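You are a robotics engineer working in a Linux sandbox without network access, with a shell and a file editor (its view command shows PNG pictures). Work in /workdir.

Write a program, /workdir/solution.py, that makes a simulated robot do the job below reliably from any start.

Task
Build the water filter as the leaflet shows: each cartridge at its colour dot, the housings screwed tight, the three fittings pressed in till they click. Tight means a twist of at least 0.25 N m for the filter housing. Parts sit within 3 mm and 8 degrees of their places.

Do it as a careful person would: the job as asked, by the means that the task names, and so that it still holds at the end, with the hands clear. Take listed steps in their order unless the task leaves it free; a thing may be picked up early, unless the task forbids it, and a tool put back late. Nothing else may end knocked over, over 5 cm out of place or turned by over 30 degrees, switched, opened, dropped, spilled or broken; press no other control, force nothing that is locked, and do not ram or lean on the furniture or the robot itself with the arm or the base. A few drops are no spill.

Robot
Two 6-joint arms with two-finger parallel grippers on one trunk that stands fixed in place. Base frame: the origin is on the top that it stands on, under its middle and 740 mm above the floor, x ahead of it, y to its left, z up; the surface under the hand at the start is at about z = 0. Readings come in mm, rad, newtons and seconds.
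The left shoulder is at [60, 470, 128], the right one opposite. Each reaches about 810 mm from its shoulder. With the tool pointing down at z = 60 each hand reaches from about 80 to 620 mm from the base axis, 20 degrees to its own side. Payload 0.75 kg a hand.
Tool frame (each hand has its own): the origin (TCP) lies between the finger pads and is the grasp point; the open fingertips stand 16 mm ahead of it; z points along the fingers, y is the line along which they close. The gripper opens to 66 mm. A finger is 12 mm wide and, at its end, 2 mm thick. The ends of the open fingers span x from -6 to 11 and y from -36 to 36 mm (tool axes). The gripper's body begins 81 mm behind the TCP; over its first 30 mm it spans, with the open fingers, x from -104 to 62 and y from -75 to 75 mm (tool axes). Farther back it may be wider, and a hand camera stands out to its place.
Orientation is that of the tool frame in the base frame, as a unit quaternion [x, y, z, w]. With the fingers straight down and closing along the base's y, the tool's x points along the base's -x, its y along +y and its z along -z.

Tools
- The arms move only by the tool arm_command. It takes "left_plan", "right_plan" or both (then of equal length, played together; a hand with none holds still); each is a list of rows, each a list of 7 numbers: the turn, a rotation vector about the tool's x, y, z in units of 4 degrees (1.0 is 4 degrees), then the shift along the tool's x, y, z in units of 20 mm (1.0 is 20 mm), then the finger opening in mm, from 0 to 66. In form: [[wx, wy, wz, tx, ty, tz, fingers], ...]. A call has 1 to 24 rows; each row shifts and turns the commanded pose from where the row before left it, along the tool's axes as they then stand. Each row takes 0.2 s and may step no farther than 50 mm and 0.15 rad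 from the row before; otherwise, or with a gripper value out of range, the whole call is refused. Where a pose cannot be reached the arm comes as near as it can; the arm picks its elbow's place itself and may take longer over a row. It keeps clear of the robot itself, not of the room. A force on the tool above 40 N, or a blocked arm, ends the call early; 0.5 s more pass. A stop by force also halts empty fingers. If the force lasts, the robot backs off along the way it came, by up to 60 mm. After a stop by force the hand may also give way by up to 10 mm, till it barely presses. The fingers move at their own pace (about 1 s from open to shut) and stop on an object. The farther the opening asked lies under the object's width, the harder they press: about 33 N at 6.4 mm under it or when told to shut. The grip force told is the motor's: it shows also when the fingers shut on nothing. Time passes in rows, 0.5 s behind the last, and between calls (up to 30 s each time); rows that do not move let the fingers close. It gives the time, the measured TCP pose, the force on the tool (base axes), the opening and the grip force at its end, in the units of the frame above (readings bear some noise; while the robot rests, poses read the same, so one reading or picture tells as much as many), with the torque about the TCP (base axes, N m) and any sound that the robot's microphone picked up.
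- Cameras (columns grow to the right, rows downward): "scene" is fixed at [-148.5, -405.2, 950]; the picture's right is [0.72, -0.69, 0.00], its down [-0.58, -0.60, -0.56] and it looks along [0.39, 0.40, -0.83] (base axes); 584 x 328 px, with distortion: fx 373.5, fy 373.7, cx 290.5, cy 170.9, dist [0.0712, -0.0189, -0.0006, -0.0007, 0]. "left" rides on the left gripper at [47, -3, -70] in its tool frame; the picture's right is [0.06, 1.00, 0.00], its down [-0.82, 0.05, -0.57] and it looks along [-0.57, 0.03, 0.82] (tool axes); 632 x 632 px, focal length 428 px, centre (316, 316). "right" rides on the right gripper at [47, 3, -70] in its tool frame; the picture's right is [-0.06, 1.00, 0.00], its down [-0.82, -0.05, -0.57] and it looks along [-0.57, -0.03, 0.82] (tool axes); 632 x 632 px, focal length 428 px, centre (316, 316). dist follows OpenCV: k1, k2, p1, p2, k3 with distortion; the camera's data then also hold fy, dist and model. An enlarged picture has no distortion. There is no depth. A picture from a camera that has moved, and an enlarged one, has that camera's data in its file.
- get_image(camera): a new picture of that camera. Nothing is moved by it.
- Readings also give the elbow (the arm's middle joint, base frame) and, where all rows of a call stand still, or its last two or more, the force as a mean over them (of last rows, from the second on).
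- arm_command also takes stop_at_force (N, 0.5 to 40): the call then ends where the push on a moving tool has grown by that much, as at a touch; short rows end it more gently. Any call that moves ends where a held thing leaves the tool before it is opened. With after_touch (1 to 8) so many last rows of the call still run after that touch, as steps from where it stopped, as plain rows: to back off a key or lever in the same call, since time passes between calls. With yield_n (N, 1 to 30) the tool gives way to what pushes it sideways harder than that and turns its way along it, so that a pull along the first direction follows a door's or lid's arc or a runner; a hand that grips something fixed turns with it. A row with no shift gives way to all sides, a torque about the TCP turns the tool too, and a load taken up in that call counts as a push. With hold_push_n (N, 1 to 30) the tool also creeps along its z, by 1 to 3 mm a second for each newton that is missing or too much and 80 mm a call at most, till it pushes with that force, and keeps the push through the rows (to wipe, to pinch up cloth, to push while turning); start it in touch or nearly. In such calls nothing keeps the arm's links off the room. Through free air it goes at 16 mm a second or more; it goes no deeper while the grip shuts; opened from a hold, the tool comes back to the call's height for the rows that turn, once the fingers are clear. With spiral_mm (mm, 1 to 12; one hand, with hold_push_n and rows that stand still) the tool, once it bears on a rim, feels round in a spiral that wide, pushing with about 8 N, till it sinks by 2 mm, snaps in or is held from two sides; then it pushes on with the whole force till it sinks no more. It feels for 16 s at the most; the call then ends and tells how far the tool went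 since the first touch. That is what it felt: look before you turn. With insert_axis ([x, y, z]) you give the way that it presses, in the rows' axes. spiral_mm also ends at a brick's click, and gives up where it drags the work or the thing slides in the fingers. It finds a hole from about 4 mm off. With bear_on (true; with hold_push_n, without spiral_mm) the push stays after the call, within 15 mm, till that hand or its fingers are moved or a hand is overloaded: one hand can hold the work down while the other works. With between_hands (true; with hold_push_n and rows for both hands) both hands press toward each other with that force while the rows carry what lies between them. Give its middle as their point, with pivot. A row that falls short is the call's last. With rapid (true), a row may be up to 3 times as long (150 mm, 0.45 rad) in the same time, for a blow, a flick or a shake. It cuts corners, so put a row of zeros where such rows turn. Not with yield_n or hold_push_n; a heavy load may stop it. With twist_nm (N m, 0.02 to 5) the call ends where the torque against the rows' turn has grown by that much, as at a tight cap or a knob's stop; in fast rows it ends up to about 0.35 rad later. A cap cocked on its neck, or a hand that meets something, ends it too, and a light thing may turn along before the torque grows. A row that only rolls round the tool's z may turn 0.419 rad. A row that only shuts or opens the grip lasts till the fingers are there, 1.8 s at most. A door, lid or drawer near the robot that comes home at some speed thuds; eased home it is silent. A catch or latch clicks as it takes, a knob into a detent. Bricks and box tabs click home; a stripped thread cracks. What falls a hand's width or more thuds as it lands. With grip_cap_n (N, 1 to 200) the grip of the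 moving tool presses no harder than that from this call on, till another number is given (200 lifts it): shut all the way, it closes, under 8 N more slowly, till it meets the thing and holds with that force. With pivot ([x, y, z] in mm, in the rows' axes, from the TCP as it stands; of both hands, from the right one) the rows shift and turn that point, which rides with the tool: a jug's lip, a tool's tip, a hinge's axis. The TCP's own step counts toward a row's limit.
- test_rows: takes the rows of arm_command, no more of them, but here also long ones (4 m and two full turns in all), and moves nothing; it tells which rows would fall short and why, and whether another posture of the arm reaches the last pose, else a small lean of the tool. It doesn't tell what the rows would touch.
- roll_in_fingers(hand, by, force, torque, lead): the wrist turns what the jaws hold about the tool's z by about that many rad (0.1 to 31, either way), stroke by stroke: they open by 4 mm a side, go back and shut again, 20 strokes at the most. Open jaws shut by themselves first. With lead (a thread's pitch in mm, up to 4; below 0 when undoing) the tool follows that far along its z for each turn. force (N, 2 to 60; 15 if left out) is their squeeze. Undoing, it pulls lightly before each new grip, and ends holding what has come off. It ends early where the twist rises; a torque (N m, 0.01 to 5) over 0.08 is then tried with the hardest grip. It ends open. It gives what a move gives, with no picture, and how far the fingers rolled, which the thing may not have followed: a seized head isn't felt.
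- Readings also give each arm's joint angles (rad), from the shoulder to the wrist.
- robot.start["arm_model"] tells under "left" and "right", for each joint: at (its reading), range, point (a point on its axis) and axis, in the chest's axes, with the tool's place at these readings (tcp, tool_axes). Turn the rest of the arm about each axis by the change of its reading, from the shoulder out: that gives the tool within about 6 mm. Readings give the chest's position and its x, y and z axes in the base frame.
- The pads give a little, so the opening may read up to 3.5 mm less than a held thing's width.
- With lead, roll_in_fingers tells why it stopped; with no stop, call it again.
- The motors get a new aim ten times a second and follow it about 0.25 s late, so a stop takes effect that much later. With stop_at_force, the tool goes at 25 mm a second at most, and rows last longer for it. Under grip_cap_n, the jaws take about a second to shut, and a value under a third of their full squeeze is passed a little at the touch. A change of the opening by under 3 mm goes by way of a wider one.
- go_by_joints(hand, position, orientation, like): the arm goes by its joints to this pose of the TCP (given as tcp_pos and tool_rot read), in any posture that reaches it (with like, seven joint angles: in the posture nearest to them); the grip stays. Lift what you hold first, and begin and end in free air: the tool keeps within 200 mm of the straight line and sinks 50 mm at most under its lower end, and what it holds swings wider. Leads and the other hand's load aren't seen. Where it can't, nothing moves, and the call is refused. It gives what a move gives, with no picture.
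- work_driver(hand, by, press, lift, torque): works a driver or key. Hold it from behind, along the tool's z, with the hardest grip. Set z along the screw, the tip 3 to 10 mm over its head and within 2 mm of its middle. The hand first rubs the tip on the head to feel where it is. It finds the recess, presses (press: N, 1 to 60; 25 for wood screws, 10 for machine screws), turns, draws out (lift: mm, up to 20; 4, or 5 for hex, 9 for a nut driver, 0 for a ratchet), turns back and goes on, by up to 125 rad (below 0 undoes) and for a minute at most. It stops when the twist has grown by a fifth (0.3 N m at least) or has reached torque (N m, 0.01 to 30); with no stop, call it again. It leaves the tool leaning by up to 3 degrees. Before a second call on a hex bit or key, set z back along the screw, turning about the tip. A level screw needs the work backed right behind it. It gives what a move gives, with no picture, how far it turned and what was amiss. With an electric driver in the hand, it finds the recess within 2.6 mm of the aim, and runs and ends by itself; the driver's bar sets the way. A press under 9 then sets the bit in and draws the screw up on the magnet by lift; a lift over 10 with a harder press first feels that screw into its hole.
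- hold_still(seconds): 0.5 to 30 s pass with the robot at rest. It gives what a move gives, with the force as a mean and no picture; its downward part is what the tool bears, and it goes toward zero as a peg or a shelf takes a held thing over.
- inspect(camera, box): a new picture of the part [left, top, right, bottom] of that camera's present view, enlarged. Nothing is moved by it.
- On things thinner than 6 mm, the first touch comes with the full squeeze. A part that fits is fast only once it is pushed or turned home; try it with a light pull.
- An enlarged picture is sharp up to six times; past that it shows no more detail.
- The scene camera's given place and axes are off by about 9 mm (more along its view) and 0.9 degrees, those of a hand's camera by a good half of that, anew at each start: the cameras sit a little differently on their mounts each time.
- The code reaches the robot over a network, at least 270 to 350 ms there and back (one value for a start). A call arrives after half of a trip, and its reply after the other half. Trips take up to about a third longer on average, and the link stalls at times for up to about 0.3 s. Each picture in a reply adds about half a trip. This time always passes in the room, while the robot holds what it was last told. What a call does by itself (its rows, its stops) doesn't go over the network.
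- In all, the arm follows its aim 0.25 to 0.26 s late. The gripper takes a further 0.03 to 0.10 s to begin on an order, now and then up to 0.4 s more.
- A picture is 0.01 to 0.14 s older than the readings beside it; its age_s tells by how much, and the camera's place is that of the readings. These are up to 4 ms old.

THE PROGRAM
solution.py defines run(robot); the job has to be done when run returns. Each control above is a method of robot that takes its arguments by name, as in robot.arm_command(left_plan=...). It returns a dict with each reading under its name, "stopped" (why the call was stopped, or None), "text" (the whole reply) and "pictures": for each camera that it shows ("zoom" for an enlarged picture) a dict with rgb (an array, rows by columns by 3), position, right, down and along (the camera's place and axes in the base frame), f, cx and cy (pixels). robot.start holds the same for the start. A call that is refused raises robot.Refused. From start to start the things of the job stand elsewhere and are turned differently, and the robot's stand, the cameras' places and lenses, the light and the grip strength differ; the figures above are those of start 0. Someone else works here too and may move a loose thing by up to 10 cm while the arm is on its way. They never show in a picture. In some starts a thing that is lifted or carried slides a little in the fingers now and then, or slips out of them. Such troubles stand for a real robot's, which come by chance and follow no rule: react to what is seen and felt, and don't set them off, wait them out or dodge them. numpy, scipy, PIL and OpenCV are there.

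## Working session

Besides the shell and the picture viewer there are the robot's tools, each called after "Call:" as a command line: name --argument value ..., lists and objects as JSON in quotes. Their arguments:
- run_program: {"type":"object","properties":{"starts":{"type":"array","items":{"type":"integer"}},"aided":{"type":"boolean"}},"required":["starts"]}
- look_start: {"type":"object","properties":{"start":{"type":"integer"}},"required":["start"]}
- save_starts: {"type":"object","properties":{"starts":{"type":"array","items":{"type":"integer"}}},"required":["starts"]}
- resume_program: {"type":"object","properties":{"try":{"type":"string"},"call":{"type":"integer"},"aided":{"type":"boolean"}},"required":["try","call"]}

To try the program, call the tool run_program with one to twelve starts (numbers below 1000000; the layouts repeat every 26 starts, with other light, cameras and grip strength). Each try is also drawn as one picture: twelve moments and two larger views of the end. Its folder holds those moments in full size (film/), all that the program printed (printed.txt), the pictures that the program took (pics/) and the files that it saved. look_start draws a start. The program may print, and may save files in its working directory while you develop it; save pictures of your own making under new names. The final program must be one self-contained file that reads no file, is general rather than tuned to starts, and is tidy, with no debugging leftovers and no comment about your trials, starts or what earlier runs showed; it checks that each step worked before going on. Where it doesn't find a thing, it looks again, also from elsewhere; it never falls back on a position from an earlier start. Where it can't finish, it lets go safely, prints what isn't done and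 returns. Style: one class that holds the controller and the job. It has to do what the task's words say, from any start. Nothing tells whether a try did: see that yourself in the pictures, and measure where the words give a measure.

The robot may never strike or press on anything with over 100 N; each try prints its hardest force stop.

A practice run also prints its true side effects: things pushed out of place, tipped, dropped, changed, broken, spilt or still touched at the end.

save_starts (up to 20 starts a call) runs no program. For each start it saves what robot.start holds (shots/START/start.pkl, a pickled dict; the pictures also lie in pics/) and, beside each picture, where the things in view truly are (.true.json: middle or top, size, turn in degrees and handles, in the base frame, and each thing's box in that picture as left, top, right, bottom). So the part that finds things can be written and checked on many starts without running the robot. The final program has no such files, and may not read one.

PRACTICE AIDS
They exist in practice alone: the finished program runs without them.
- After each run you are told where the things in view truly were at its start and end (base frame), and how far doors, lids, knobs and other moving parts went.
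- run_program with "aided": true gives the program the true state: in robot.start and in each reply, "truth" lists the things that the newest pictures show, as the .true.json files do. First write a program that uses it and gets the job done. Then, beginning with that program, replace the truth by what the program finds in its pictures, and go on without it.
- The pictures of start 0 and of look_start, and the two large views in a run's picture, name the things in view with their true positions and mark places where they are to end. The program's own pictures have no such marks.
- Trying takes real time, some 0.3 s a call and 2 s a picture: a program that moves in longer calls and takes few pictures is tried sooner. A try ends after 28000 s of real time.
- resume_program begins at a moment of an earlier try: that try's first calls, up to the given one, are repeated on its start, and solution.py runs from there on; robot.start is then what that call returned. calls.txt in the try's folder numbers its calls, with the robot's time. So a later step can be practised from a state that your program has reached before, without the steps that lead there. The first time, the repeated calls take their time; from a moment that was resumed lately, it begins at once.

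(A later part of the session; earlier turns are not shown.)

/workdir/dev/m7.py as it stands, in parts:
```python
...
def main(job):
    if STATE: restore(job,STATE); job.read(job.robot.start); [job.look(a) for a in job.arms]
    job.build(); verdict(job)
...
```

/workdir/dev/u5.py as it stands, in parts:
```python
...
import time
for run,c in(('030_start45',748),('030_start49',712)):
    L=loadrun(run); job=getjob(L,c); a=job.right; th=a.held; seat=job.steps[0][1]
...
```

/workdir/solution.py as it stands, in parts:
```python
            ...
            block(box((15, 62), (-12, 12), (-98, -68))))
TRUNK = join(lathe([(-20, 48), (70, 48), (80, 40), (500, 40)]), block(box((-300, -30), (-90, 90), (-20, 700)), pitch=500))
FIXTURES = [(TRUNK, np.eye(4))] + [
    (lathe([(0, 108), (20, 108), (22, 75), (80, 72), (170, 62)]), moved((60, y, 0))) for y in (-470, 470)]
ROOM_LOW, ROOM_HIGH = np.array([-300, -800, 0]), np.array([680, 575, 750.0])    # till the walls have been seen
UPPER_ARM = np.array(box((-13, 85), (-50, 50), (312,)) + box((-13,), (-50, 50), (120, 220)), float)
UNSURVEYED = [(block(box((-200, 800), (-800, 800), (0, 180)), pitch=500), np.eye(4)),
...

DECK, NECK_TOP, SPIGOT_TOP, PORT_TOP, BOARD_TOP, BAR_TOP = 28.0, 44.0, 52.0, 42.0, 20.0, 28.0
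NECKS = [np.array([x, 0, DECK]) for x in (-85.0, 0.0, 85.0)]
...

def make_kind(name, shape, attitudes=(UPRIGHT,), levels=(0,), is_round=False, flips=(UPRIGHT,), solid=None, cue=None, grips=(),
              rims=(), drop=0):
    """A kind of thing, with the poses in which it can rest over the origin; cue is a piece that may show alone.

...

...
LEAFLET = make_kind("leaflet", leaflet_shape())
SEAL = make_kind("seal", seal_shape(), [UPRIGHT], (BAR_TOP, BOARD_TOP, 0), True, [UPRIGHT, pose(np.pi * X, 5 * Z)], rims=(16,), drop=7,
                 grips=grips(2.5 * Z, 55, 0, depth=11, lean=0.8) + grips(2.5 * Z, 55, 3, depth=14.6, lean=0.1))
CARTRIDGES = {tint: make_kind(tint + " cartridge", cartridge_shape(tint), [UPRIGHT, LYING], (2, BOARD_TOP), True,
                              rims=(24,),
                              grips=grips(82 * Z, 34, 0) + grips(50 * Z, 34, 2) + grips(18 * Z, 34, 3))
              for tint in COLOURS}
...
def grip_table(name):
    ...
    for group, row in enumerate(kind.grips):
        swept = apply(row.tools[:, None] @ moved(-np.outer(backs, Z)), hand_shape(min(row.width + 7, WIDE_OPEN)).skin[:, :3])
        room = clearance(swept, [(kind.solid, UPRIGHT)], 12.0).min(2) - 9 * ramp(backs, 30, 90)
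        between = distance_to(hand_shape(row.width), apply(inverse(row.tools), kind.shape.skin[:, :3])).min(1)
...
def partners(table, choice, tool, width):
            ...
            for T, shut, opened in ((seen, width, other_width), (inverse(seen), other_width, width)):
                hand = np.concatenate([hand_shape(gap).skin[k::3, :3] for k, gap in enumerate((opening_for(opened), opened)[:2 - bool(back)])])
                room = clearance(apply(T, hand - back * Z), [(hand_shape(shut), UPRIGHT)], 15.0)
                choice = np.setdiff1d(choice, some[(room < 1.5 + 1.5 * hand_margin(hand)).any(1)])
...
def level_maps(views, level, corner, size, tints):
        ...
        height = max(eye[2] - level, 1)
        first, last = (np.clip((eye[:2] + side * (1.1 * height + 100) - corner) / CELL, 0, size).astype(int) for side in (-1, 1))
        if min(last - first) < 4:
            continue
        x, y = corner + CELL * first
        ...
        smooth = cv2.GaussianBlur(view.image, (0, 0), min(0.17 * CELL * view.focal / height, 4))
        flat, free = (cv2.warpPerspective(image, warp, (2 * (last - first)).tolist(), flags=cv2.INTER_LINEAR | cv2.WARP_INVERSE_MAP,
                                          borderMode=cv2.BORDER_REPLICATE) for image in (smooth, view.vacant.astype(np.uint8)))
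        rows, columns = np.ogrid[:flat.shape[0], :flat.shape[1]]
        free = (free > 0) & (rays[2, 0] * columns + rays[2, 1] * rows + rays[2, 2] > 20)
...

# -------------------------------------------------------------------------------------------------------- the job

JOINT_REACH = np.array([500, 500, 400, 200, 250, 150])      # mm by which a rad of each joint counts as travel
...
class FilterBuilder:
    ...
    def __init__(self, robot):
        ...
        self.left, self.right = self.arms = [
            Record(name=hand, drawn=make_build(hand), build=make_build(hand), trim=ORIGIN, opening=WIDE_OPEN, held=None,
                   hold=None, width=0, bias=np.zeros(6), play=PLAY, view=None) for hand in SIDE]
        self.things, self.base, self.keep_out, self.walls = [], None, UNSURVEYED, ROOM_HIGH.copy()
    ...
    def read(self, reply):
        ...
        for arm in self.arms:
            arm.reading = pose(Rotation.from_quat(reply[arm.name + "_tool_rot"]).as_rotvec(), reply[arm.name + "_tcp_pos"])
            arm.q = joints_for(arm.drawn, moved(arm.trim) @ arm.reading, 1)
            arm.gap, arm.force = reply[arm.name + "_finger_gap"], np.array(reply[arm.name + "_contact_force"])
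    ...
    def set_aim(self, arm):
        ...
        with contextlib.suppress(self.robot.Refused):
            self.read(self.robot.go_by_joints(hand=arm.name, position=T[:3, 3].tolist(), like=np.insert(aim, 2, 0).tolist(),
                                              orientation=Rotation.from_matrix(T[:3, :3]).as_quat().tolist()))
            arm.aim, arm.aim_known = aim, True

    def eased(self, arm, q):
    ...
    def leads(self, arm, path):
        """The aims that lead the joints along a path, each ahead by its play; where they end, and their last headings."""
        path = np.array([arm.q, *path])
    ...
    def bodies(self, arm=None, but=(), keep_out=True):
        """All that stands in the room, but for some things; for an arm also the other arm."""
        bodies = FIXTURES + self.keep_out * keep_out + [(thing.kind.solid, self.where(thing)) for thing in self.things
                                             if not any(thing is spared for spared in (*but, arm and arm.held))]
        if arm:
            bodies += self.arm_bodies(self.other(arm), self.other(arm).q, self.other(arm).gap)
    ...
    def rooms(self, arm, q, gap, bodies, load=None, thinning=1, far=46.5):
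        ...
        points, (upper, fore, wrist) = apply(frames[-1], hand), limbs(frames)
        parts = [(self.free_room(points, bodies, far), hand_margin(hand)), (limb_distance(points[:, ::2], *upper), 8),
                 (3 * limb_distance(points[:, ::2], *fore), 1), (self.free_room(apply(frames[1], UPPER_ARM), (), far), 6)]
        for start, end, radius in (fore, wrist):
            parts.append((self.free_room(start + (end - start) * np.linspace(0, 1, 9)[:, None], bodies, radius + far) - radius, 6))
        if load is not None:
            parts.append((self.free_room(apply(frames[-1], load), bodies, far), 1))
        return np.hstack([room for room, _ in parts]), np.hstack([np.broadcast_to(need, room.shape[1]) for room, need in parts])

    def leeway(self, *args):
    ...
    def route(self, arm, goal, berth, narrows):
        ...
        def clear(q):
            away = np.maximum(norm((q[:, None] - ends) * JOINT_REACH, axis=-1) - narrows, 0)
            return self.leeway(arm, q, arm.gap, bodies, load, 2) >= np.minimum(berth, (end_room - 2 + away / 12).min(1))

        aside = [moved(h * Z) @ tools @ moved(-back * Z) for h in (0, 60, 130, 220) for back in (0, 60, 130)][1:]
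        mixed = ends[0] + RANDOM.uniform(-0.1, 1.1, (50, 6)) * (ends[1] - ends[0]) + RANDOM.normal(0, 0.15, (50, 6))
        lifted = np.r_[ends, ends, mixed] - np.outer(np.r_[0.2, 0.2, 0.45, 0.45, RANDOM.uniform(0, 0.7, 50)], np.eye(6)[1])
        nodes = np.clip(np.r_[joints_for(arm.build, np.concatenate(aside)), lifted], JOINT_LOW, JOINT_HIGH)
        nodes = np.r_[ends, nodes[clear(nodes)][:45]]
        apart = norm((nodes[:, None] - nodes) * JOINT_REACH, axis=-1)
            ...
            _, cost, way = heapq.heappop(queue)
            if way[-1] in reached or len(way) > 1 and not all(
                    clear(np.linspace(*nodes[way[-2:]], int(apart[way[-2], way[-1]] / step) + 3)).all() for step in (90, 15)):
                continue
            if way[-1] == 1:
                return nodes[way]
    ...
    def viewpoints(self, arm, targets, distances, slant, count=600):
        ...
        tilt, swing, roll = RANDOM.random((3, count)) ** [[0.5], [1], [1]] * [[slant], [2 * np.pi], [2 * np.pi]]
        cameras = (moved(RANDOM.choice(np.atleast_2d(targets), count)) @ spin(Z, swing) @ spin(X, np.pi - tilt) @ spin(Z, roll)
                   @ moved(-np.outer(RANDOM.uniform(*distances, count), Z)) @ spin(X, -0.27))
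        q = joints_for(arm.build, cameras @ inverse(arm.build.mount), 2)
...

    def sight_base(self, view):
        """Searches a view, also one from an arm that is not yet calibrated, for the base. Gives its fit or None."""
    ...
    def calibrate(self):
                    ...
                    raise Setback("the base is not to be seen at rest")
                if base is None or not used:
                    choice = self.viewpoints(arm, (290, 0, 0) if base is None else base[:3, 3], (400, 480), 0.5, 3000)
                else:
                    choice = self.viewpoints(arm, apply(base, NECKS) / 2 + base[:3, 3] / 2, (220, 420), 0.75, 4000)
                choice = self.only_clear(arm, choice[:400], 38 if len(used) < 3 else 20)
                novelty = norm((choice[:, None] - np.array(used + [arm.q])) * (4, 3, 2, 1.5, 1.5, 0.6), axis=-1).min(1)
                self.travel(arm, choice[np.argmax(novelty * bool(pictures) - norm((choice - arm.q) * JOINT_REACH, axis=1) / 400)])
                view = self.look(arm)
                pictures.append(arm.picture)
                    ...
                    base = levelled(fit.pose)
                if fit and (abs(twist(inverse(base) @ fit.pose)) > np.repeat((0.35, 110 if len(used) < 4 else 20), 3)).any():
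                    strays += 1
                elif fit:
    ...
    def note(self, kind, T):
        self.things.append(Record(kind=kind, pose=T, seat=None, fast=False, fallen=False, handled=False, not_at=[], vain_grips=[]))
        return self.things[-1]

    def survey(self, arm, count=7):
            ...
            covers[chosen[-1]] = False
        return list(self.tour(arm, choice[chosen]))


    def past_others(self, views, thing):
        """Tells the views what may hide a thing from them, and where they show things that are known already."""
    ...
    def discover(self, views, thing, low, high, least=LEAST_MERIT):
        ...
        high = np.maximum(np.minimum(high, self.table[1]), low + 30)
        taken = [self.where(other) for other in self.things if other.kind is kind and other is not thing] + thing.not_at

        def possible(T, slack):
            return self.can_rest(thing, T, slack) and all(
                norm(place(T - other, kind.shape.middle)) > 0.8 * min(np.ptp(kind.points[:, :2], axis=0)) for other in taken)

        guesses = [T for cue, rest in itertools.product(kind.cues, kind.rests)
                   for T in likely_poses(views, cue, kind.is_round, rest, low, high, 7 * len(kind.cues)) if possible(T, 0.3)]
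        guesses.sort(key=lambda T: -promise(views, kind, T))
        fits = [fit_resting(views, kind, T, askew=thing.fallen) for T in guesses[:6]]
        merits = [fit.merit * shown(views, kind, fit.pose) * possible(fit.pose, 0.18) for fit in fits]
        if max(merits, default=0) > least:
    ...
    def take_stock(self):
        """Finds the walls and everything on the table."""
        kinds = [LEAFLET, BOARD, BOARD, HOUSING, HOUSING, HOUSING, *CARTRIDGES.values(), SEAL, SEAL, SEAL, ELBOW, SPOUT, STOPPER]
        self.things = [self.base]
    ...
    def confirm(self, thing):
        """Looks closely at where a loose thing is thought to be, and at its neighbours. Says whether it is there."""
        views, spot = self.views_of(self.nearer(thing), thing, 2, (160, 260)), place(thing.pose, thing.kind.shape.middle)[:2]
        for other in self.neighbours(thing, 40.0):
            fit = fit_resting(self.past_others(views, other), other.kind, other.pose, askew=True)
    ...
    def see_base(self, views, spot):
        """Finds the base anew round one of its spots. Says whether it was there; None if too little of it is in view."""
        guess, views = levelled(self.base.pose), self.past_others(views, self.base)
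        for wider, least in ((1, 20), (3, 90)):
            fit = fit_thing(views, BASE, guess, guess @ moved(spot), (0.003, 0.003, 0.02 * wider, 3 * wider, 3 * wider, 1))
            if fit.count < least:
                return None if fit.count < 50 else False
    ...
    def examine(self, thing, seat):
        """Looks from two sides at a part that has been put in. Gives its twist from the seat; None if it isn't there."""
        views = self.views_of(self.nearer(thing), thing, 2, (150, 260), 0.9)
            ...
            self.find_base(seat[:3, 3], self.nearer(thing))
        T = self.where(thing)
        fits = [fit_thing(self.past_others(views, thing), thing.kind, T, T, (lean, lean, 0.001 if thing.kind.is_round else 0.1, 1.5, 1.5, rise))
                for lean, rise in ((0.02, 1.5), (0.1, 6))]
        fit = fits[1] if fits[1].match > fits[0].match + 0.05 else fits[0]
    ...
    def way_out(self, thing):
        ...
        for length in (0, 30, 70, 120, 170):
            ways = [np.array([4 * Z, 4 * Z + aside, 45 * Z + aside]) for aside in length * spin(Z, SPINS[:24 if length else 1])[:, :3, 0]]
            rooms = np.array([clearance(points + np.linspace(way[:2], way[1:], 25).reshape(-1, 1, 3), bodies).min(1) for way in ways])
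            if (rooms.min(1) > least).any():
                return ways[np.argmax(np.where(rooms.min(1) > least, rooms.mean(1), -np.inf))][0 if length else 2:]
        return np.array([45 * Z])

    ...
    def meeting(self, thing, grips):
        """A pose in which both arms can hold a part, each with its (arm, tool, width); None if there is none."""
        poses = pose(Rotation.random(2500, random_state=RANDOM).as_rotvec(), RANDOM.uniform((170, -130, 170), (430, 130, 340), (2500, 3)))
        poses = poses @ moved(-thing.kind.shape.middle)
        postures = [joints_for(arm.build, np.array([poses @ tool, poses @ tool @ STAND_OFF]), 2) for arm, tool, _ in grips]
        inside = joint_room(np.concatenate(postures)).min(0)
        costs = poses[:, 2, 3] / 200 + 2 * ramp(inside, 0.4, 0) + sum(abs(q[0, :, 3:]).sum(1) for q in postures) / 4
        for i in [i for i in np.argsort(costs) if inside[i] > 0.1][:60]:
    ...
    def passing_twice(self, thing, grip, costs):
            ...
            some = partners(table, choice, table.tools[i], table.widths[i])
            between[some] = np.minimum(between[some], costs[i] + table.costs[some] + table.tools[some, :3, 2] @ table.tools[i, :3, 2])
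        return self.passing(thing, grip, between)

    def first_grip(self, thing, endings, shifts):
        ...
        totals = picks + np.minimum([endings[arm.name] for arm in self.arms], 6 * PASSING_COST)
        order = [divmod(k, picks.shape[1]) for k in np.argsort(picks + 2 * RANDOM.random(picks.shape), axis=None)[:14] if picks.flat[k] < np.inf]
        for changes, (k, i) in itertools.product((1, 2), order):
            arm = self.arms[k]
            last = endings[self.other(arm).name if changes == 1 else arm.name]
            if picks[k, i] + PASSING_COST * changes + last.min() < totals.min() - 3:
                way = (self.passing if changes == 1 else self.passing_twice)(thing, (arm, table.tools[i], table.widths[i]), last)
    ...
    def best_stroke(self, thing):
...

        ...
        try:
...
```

```bash
cd /workdir/dev; cat > p4.py <<'E'
from ed import *
sub('c_','DECK, NECK_TOP, SPIGOT_TOP, PORT_TOP, BOARD_TOP, BAR_TOP = 28.0, 44.0, 52.0, 42.0, 20.0, 28.0',
 'DECK, BOARD_TOP, BAR_TOP = 28.0, 20.0, 28.0    # heights of the base, the boards for the parts, the bars under the seals')
sub('c_','''TRUNK = join(lathe([(-20, 48), (70, 48), (80, 40), (500, 40)]), block(''','''TRUNK = join(lathe([(-20, 48), (70, 48), (80, 40), (500, 40)]),
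             block(''')
sub('c_','''is_round=False, flips=(UPRIGHT,), solid=None, cue=None, grips=(),
              rims=(), drop=0):''','''is_round=False, flips=(UPRIGHT,), solid=None, cue=None,
              grips=(), rims=(), drop=0):''')
sub('c_','''[UPRIGHT, pose(np.pi * X, 5 * Z)], rims=(16,), drop=7,
                 grips=''','''[UPRIGHT, pose(np.pi * X, 5 * Z)],
                 rims=(16,), drop=7,
                 grips=''')
sub('c_','''                              rims=(24,),
                              grips=''','''                              rims=(24,), grips=''')
sub('c_','''        swept = apply(row.tools[:, None] @ moved(-np.outer(backs, Z)), hand_shape(min(row.width + 7, WIDE_OPEN)).skin[:, :3])
''','''        hand = hand_shape(min(row.width + 7, WIDE_OPEN)).skin[:, :3]
        swept = apply(row.tools[:, None] @ moved(-np.outer(backs, Z)), hand)
''')
sub('c_','''                hand = np.concatenate([hand_shape(gap).skin[k::3, :3] for k, gap in enumerate((opening_for(opened), opened)[:2 - bool(back)])])
''','''                gaps = [opening_for(opened)] if back else [opening_for(opened), opened]
                hand = np.concatenate([hand_shape(gap).skin[k::3, :3] for k, gap in enumerate(gaps)])
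''')
sub('d_','''        first, last = (np.clip((eye[:2] + side * (1.1 * height + 100) - corner) / CELL, 0, size).astype(int) for side in (-1, 1))
''','''        first, last = (np.clip((eye[:2] + side * (1.1 * height + 100) - corner) / CELL, 0, size).astype(int)
                       for side in (-1, 1))
''')
sub('d_','''        flat, free = (cv2.warpPerspective(image, warp, (2 * (last - first)).tolist(), flags=cv2.INTER_LINEAR | cv2.WARP_INVERSE_MAP,
                                          borderMode=cv2.BORDER_REPLICATE) for image in (smooth, view.vacant.astype(np.uint8)))
''','''        flat, free = (cv2.warpPerspective(image, warp, (2 * (last - first)).tolist(), borderMode=cv2.BORDER_REPLICATE,
                                          flags=cv2.INTER_LINEAR | cv2.WARP_INVERSE_MAP)
                      for image in (smooth, view.vacant.astype(np.uint8)))
''')
sub('e_','''trim=ORIGIN, opening=WIDE_OPEN, held=None,
                   hold=None,''','''trim=ORIGIN, opening=WIDE_OPEN,
                   held=None, hold=None,''')
sub('e_','''            arm.reading = pose(Rotation.from_quat(reply[arm.name + "_tool_rot"]).as_rotvec(), reply[arm.name + "_tcp_pos"])
''','''            turn = Rotation.from_quat(reply[arm.name + "_tool_rot"]).as_rotvec()
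            arm.reading = pose(turn, reply[arm.name + "_tcp_pos"])
''')
sub('e_','''            self.read(self.robot.go_by_joints(hand=arm.name, position=T[:3, 3].tolist(), like=np.insert(aim, 2, 0).tolist(),
                                              orientation=Rotation.from_matrix(T[:3, :3]).as_quat().tolist()))
''','''            self.read(self.robot.go_by_joints(hand=arm.name, position=T[:3, 3].tolist(),
                                              orientation=Rotation.from_matrix(T[:3, :3]).as_quat().tolist(),
                                              like=np.insert(aim, 2, 0).tolist()))
''')
sub('e_','''"""The aims that lead the joints along a path, each ahead by its play; where they end, and their last headings."""''',
 '''"""The aims that lead the joints along a path, each ahead by its play; their end, and their last headings."""''')
sub('e_','''        bodies = FIXTURES + self.keep_out * keep_out + [(thing.kind.solid, self.where(thing)) for thing in self.things
                                             if not any(thing is spared for spared in (*but, arm and arm.held))]
''','''        things = [thing for thing in self.things if not any(thing is spared for spared in (*but, arm and arm.held))]
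        bodies = FIXTURES + self.keep_out * keep_out + [(thing.kind.solid, self.where(thing)) for thing in things]
''')
sub('e_','''        parts = [(self.free_room(points, bodies, far), hand_margin(hand)), (limb_distance(points[:, ::2], *upper), 8),
                 (3 * limb_distance(points[:, ::2], *fore), 1), (self.free_room(apply(frames[1], UPPER_ARM), (), far), 6)]
        for start, end, radius in (fore, wrist):
            parts.append((self.free_room(start + (end - start) * np.linspace(0, 1, 9)[:, None], bodies, radius + far) - radius, 6))
''','''        parts = [(self.free_room(points, bodies, far), hand_margin(hand)),
                 (limb_distance(points[:, ::2], *upper), 8), (3 * limb_distance(points[:, ::2], *fore), 1),
                 (self.free_room(apply(frames[1], UPPER_ARM), (), far), 6)]
        for start, end, radius in (fore, wrist):
            core = start + (end - start) * np.linspace(0, 1, 9)[:, None]
            parts.append((self.free_room(core, bodies, radius + far) - radius, 6))
''')
sub('e_','''        return np.hstack([room for room, _ in parts]), np.hstack([np.broadcast_to(need, room.shape[1]) for room, need in parts])
''','''        return (np.hstack([room for room, _ in parts]),
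                np.hstack([np.broadcast_to(need, room.shape[1]) for room, need in parts]))
''')
sub('e_','''            return self.leeway(arm, q, arm.gap, bodies, load, 2) >= np.minimum(berth, (end_room - 2 + away / 12).min(1))
''','''            least = np.minimum(berth, (end_room - 2 + away / 12).min(1))
            return self.leeway(arm, q, arm.gap, bodies, load, 2) >= least
''')
sub('e_','''        lifted = np.r_[ends, ends, mixed] - np.outer(np.r_[0.2, 0.2, 0.45, 0.45, RANDOM.uniform(0, 0.7, 50)], np.eye(6)[1])
''','''        lifted = np.r_[ends, ends, mixed]
        lifted[:, 1] -= np.r_[0.2, 0.2, 0.45, 0.45, RANDOM.uniform(0, 0.7, 50)]
''')
sub('e_','''            if way[-1] in reached or len(way) > 1 and not all(
                    clear(np.linspace(*nodes[way[-2:]], int(apart[way[-2], way[-1]] / step) + 3)).all() for step in (90, 15)):
''','''            if way[-1] in reached or len(way) > 1 and not all(
                    clear(np.linspace(*nodes[way[-2:]], int(apart[way[-2], way[-1]] / step) + 3)).all()
                    for step in (90, 15)):
''')
sub('f_','''        cameras = (moved(RANDOM.choice(np.atleast_2d(targets), count)) @ spin(Z, swing) @ spin(X, np.pi - tilt) @ spin(Z, roll)
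                   @ moved(''','''        cameras = (moved(RANDOM.choice(np.atleast_2d(targets), count)) @ spin(Z, swing) @ spin(X, np.pi - tilt)
                   @ spin(Z, roll) @ moved(''')
put('''
    def novel_viewpoint(self, arm, base, used, eager):
        """A posture with the base in view. An eager choice goes far to be unlike the postures already used."""
        if base is None or not used:
            choice = self.viewpoints(arm, TABLE_MIDDLE if base is None else base[:3, 3], (400, 480), 0.5, 3000)
        else:
            choice = self.viewpoints(arm, apply(base, NECKS) / 2 + base[:3, 3] / 2, (220, 420), 0.75, 4000)
        choice = self.only_clear(arm, choice[:400], 38 if len(used) < 3 else 20)
        novelty = norm((choice[:, None] - np.array(used + [arm.q])) * (4, 3, 2, 1.5, 1.5, 0.6), axis=-1).min(1)
        return choice[np.argmax(novelty * eager - norm((choice - arm.q) * JOINT_REACH, axis=1) / 400)]
''',after='sight_base')
sub('c_','UPPER_ARM = ','TABLE_MIDDLE = 290 * X\nUPPER_ARM = ')
sub('f_','''                if base is None or not used:
                    choice = self.viewpoints(arm, (290, 0, 0) if base is None else base[:3, 3], (400, 480), 0.5, 3000)
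                else:
                    choice = self.viewpoints(arm, apply(base, NECKS) / 2 + base[:3, 3] / 2, (220, 420), 0.75, 4000)
                choice = self.only_clear(arm, choice[:400], 38 if len(used) < 3 else 20)
                novelty = norm((choice[:, None] - np.array(used + [arm.q])) * (4, 3, 2, 1.5, 1.5, 0.6), axis=-1).min(1)
                self.travel(arm, choice[np.argmax(novelty * bool(pictures) - norm((choice - arm.q) * JOINT_REACH, axis=1) / 400)])
''','''                self.travel(arm, self.novel_viewpoint(arm, base, used, bool(pictures)))
''')
sub('f_','''                if fit and (abs(twist(inverse(base) @ fit.pose)) > np.repeat((0.35, 110 if len(used) < 4 else 20), 3)).any():
''','''                limits = np.repeat((0.35, 110 if len(used) < 4 else 20), 3)
                if fit and (abs(twist(inverse(base) @ fit.pose)) > limits).any():
''')
sub('f_','''fallen=False, handled=False, not_at=[], vain_grips=[]))''','''fallen=False, handled=False,
                                  not_at=[], vain_grips=[]))''')
sub('f_','''        return list(self.tour(arm, choice[chosen]))


''','''        return list(self.tour(arm, choice[chosen]))

''')
sub('f_','''        taken = [self.where(other) for other in self.things if other.kind is kind and other is not thing] + thing.not_at

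        def possible(T, slack):
            return self.can_rest(thing, T, slack) and all(
                norm(place(T - other, kind.shape.middle)) > 0.8 * min(np.ptp(kind.points[:, :2], axis=0)) for other in taken)

        guesses = [T for cue, rest in itertools.product(kind.cues, kind.rests)
                   for T in likely_poses(views, cue, kind.is_round, rest, low, high, 7 * len(kind.cues)) if possible(T, 0.3)]
''','''        taken = [self.where(other) for other in self.things if other.kind is kind and other is not thing]
        girth = min(np.ptp(kind.points[:, :2], axis=0))

        def possible(T, slack):
            return self.can_rest(thing, T, slack) and all(
                norm(place(T - other, kind.shape.middle)) > 0.8 * girth for other in taken + thing.not_at)

        guesses = [T for cue, rest in itertools.product(kind.cues, kind.rests)
                   for T in likely_poses(views, cue, kind.is_round, rest, low, high, 7 * len(kind.cues))
                   if possible(T, 0.3)]
''')
sub('f_','''[LEAFLET, BOARD, BOARD, HOUSING, HOUSING, HOUSING, *CARTRIDGES.values(), SEAL, SEAL, SEAL, ELBOW, SPOUT, STOPPER]''',
 '''[LEAFLET, BOARD, BOARD, *[HOUSING] * 3, *CARTRIDGES.values(), *[SEAL] * 3, ELBOW, SPOUT, STOPPER]''')
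sub('f_','''        views, spot = self.views_of(self.nearer(thing), thing, 2, (160, 260)), place(thing.pose, thing.kind.shape.middle)[:2]
''','''        views = self.views_of(self.nearer(thing), thing, 2, (160, 260))
        spot = place(thing.pose, thing.kind.shape.middle)[:2]
''')
sub('f_','''"""Finds the base anew round one of its spots. Says whether it was there; None if too little of it is in view."""''',
 '''"""Finds the base anew round one of its spots. Says whether it was there; None if too little is in view."""''')
sub('f_','''            fit = fit_thing(views, BASE, guess, guess @ moved(spot), (0.003, 0.003, 0.02 * wider, 3 * wider, 3 * wider, 1))
''','''            spread = (0.003, 0.003, 0.02 * wider, 3 * wider, 3 * wider, 1)
            fit = fit_thing(views, BASE, guess, guess @ moved(spot), spread)
''')
sub('f_','''"""Looks from two sides at a part that has been put in. Gives its twist from the seat; None if it isn't there."""''',
 '''"""Looks from two sides at a part that has been put in. Gives its twist from the seat; None if it's gone."""''')
sub('f_','''        T = self.where(thing)
        fits = [fit_thing(self.past_others(views, thing), thing.kind, T, T, (lean, lean, 0.001 if thing.kind.is_round else 0.1, 1.5, 1.5, rise))
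''','''        T, yaw = self.where(thing), 0.001 if thing.kind.is_round else 0.1
        fits = [fit_thing(self.past_others(views, thing), thing.kind, T, T, (lean, lean, yaw, 1.5, 1.5, rise))
''')
sub('g_','''            ways = [np.array([4 * Z, 4 * Z + aside, 45 * Z + aside]) for aside in length * spin(Z, SPINS[:24 if length else 1])[:, :3, 0]]
            rooms = np.array([clearance(points + np.linspace(way[:2], way[1:], 25).reshape(-1, 1, 3), bodies).min(1) for way in ways])
''','''            ways = [np.array([4 * Z, 4 * Z + aside, 45 * Z + aside])
                    for aside in length * spin(Z, SPINS if length else SPINS[:1])[:, :3, 0]]
            rooms = np.array([clearance(points + np.linspace(way[:2], way[1:], 25).reshape(-1, 1, 3), bodies).min(1)
                              for way in ways])
''')
sub('g_','''        poses = pose(Rotation.random(2500, random_state=RANDOM).as_rotvec(), RANDOM.uniform((170, -130, 170), (430, 130, 340), (2500, 3)))
        poses = poses @ moved(-thing.kind.shape.middle)
        postures = [joints_for(arm.build, np.array([poses @ tool, poses @ tool @ STAND_OFF]), 2) for arm, tool, _ in grips]
''','''        poses = pose(Rotation.random(2500, random_state=RANDOM).as_rotvec(),
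                     RANDOM.uniform((170, -130, 170), (430, 130, 340), (2500, 3))) @ moved(-thing.kind.shape.middle)
        postures = [joints_for(arm.build, np.array([poses @ tool, poses @ tool @ STAND_OFF]), 2)
                    for arm, tool, _ in grips]
''')
sub('g_','''            between[some] = np.minimum(between[some], costs[i] + table.costs[some] + table.tools[some, :3, 2] @ table.tools[i, :3, 2])
''','''            crowding = table.tools[some, :3, 2] @ table.tools[i, :3, 2]
            between[some] = np.minimum(between[some], costs[i] + table.costs[some] + crowding)
''')
sub('g_','''        order = [divmod(k, picks.shape[1]) for k in np.argsort(picks + 2 * RANDOM.random(picks.shape), axis=None)[:14] if picks.flat[k] < np.inf]
''','''        order = [divmod(k, picks.shape[1]) for k in np.argsort(picks + 2 * RANDOM.random(picks.shape), axis=None)[:14]
                 if picks.flat[k] < np.inf]
''')
sub('g_','''            arm = self.arms[k]
            last = endings[self.other(arm).name if changes == 1 else arm.name]
''','''            arm, plan = self.arms[k], self.passing if changes == 1 else self.passing_twice
            last = endings[self.other(arm).name if changes == 1 else arm.name]
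''')
sub('g_','way = (self.passing if changes == 1 else self.passing_twice)(thing,','way = plan(thing,')
sub('g_','''                        strokes.append((20 / (len(run) - 1) + costs[run].max() / 2 + 3 * lean - table.widths[i] / 10, arm, run))
''','''                        cost = 20 / (len(run) - 1) + costs[run].max() / 2 + 3 * lean - table.widths[i] / 10
                        strokes.append((cost, arm, run))
''')
sub('h_','''        attitudes = spin(Z, RANDOM.choice(SPINS, count)) @ pose(RANDOM.normal(0, 0.6, (count, 3)) * askew[:, None]) @ attitudes
        spots = moved(RANDOM.uniform((100, -450, 0), (480, 450, 0), (count, 3))) @ attitudes
''','''        spots = (moved(RANDOM.uniform((100, -450, 0), (480, 450, 0), (count, 3))) @ spin(Z, RANDOM.choice(SPINS, count))
                 @ pose(RANDOM.normal(0, 0.6, (count, 3)) * askew[:, None]) @ attitudes)
''')
sub('h_','''        tools, costs = spots[room > 20] @ inverse(arm.hold), (abs(spots[:, 1, 3]) / 150 - room / 15 + 20 * askew)[room > 20]
''','''        tools = spots[room > 20] @ inverse(arm.hold)
        costs = (abs(spots[:, 1, 3]) / 150 - room / 15 + 20 * askew)[room > 20]
''')
sub('i_','''            costs = self.seating_costs(arm, thing, seats, tool, np.full(len(seats), width)) + blind_cost(thing.kind, tool, width)
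''','''            costs = self.seating_costs(arm, thing, seats, tool, np.full(len(seats), width))
            costs += blind_cost(thing.kind, tool, width)
''')
sub('i_','''                ways = [self.tool(arm), moved(20 * Z) @ self.tool(arm)] + [self.tool(arm) @ moved(-20 * Z)] * (not arm.held)
                rooms = self.leeway(arm, joints_for(arm.build, np.array(ways)), arm.gap, self.bodies(arm), self.load(arm), 2)
''','''                T = self.tool(arm)
                ways = np.array([T, moved(20 * Z) @ T] + ([] if arm.held else [T @ moved(-20 * Z)]))
                rooms = self.leeway(arm, joints_for(arm.build, ways), arm.gap, self.bodies(arm), self.load(arm), 2)
''')
E
python p4.py; python build.py final; awk 'length>120{print FILENAME":"FNR": "$0}' /workdir/solution.py; python lint.py 1 | head -3 | cut -c1-600; grep -n -A2 -B1 "^$" /workdir/solution.py | grep -c xxx; python - <<'E'
s=open('/workdir/solution.py').read().split('\n')
for i in range(2,len(s)):
    if s[i].startswith('    ') and s[i-1]=='' and s[i-2]=='': print('dbl',i,s[i])
    if s[i].startswith(('def ','class ','@','# ---')) and not (s[i-1]==''==s[i-2] or s[i-1].startswith('@')): print('top',i,s[i][:40],s[i][-20:])
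    if s[i].startswith('    def ') and s[i-1]!='' : print('meth',i,s[i])
E
```

```text
1916 lines
/workdir/solution.py:407:         pieces += [lathe([(0, 21.9), (15.4, 21.9)], bore=18.2, at=moved(neck), rims=[(0, 22), (15.4, 21.9), (15.9, 18.2)]),
/workdir/solution.py:418:     return join(block(np.r_[front, front + 2 * Y], "white", [front + front[:1]], 30), block(np.r_[back, back + 2 * Y], pitch=99))
/workdir/solution.py:458:                         rims=[(norm(b - a), 4.85)] * (hook and b is course[-1])) for a, b in itertools.pairwise(course)))
/workdir/solution.py:737:         scaled, offset, step = J @ adjoint(about) * spread, twist(back @ T @ inverse(guess) @ about) / spread, 0 * spread
/workdir/solution.py:774:         layers = dict(seen=1, cos=field.real, sin=field.imag, **{tint: tint_match(flat[::2, ::2], tint) for tint in tints})
/workdir/solution.py:777:     return {name: np.minimum(layer, 1) if name == "seen" else layer / (maps["seen"] + 0.3) for name, layer in maps.items()}
/workdir/solution.py:1410:             *_, second, best = sorted((votes[range(3), order].sum(), order) for order in itertools.permutations(range(3)))
unused local point joint_torques
unused local force joint_torques
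unused local upto joint_torques
0
top 17 # -------------------------------------- -------------- poses
top 871 # -------------------------------------- ------------ the job
```

```bash
cd /workdir/dev; cat > p5.py <<'E'
from ed import *
sub('c_','''bore=18.2, at=moved(neck), rims=[(0, 22), (15.4, 21.9), (15.9, 18.2)]),''','''bore=18.2, at=moved(neck),
                         rims=[(0, 22), (15.4, 21.9), (15.9, 18.2)]),''')
sub('c_','''[front + front[:1]], 30), block(''','''[front + front[:1]], 30),
                block(''')
sub('c_','''(hook and b is course[-1])) for a, b in''','''(hook and b is course[-1]))
                  for a, b in''')
sub('d_','''        scaled, offset, step = J @ adjoint(about) * spread, twist(back @ T @ inverse(guess) @ about) / spread, 0 * spread
''','''        scaled, step = J @ adjoint(about) * spread, np.zeros(6)
        offset = twist(back @ T @ inverse(guess) @ about) / spread
''')
sub('d_','''        layers = dict(seen=1, cos=field.real, sin=field.imag, **{tint: tint_match(flat[::2, ::2], tint) for tint in tints})
        for name, layer in layers.items():
''','''        paint = {tint: tint_match(flat[::2, ::2], tint) for tint in tints}
        for name, layer in dict(seen=1, cos=field.real, sin=field.imag, **paint).items():
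''')
sub('d_','''layer / (maps["seen"] + 0.3) for name, layer in maps.items()}''','''layer / (maps["seen"] + 0.3)
            for name, layer in maps.items()}''')
sub('f_','''sorted((votes[range(3), order].sum(), order) for order in itertools.permutations(range(3)))''','''sorted((votes[range(3), order].sum(), order)
                                      for order in itertools.permutations(range(3)))''')
sub('e_','''# -------------------------------------------------------------------------------------------------------- the job''','''
# -------------------------------------------------------------------------------------------------------- the job''')
sub('i_','''            self.steps = self.steps or self.prepare()
            while self.steps:
                kind, seat = self.steps[0]''','''            self.prepare()
            while self.steps:
                kind, seat = self.steps[0]''')
sub('i_','''finds the things and gives the steps of the leaflet as (part, seat) pairs."""''','''finds the things and lists the steps of the leaflet as (part, seat) pairs."""''')
sub('i_','''        return list(zip(kinds, moved(''','''        self.steps = list(zip(kinds, moved(''')
E
python p5.py; for m in m6.py m7.py; do sed -i 's/if STATE: restore(job,STATE);/if STATE: FilterBuilder.prepare=lambda s:0; restore(job,STATE);/' $m; done; python build.py final;  awk 'length>120{print FILENAME":"FNR": "$0}' /workdir/solution.py; python lint.py 1 | grep -v "unused local" | cut -c1-900
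cat > u6.py <<'E'
from fake import *
import time
L=loadrun('030_start45'); job=getjob(L,748); a=job.right
for x in job.arms:
    x.aim=x.q.copy(); job.robot.T[x.name]=tool_pose(x.drawn,x.q); job.robot.gap[x.name]=x.gap
FilterBuilder.eased=lambda s,arm,q:q
t=time.time(); th=a.held; job.put_down(a); print(th.pose, time.time()-t)
for run,c in(('030_start45',704),('030_start48',628)):
    job=getjob(loadrun(run),c); th=[t for t in job.things if t.kind is ELBOW][0]
    print(np.sort(job.picking_costs(job.right,th,[45*Z]))[:8]); th.vain_grips=[th.pose@grip_table('elbow').tools[job.picking_costs(job.right,th,[45*Z]).argmin()]]
    print(np.sort(job.picking_costs(job.right,th,[45*Z]))[:8])
    e={arm.name: job.ending_costs(arm, th, job.steps[0][1]) for arm in job.arms}; print(job.first_grip(th,e,job.way_out(th))[1],LOG['events'][-1])
print(job.novel_viewpoint(job.left,None,[],False))
E
python u6.py
```

```text
1923 lines
unused ['cartridge_shape', 'run']
unused methods {'build', '__init__'}
long lines 0
[[ -0.86  -0.36  -0.36 443.32]
 [  0.33   0.14  -0.93  -4.11]
 [  0.38  -0.92   0.     8.63]
 [  0.     0.     0.     1.  ]] 0.663008451461792
[2.45 3.38 4.51 6.54 7.37  inf  inf  inf]
[4.51 6.54 7.07 7.37 7.45  inf  inf  inf]
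641 [0] pick right 10 cost 6.54 21.24 lean 15.09 [ 0.  0. 45.]
[2.01 2.01 2.65 2.69 3.1  3.1  3.51 3.65]
[2.01 3.1  3.1  3.51 3.65 4.07 5.24 5.43]
572 [0] pick right 10 cost 3.51 17.00 lean 3.97 [ 0.  0. 45.]
[ 0.5  -0.02  1.37  0.74  1.67  1.12]
```

```bash
cd /workdir/dev; python build.py m6.py
```

```text
2020 lines
```

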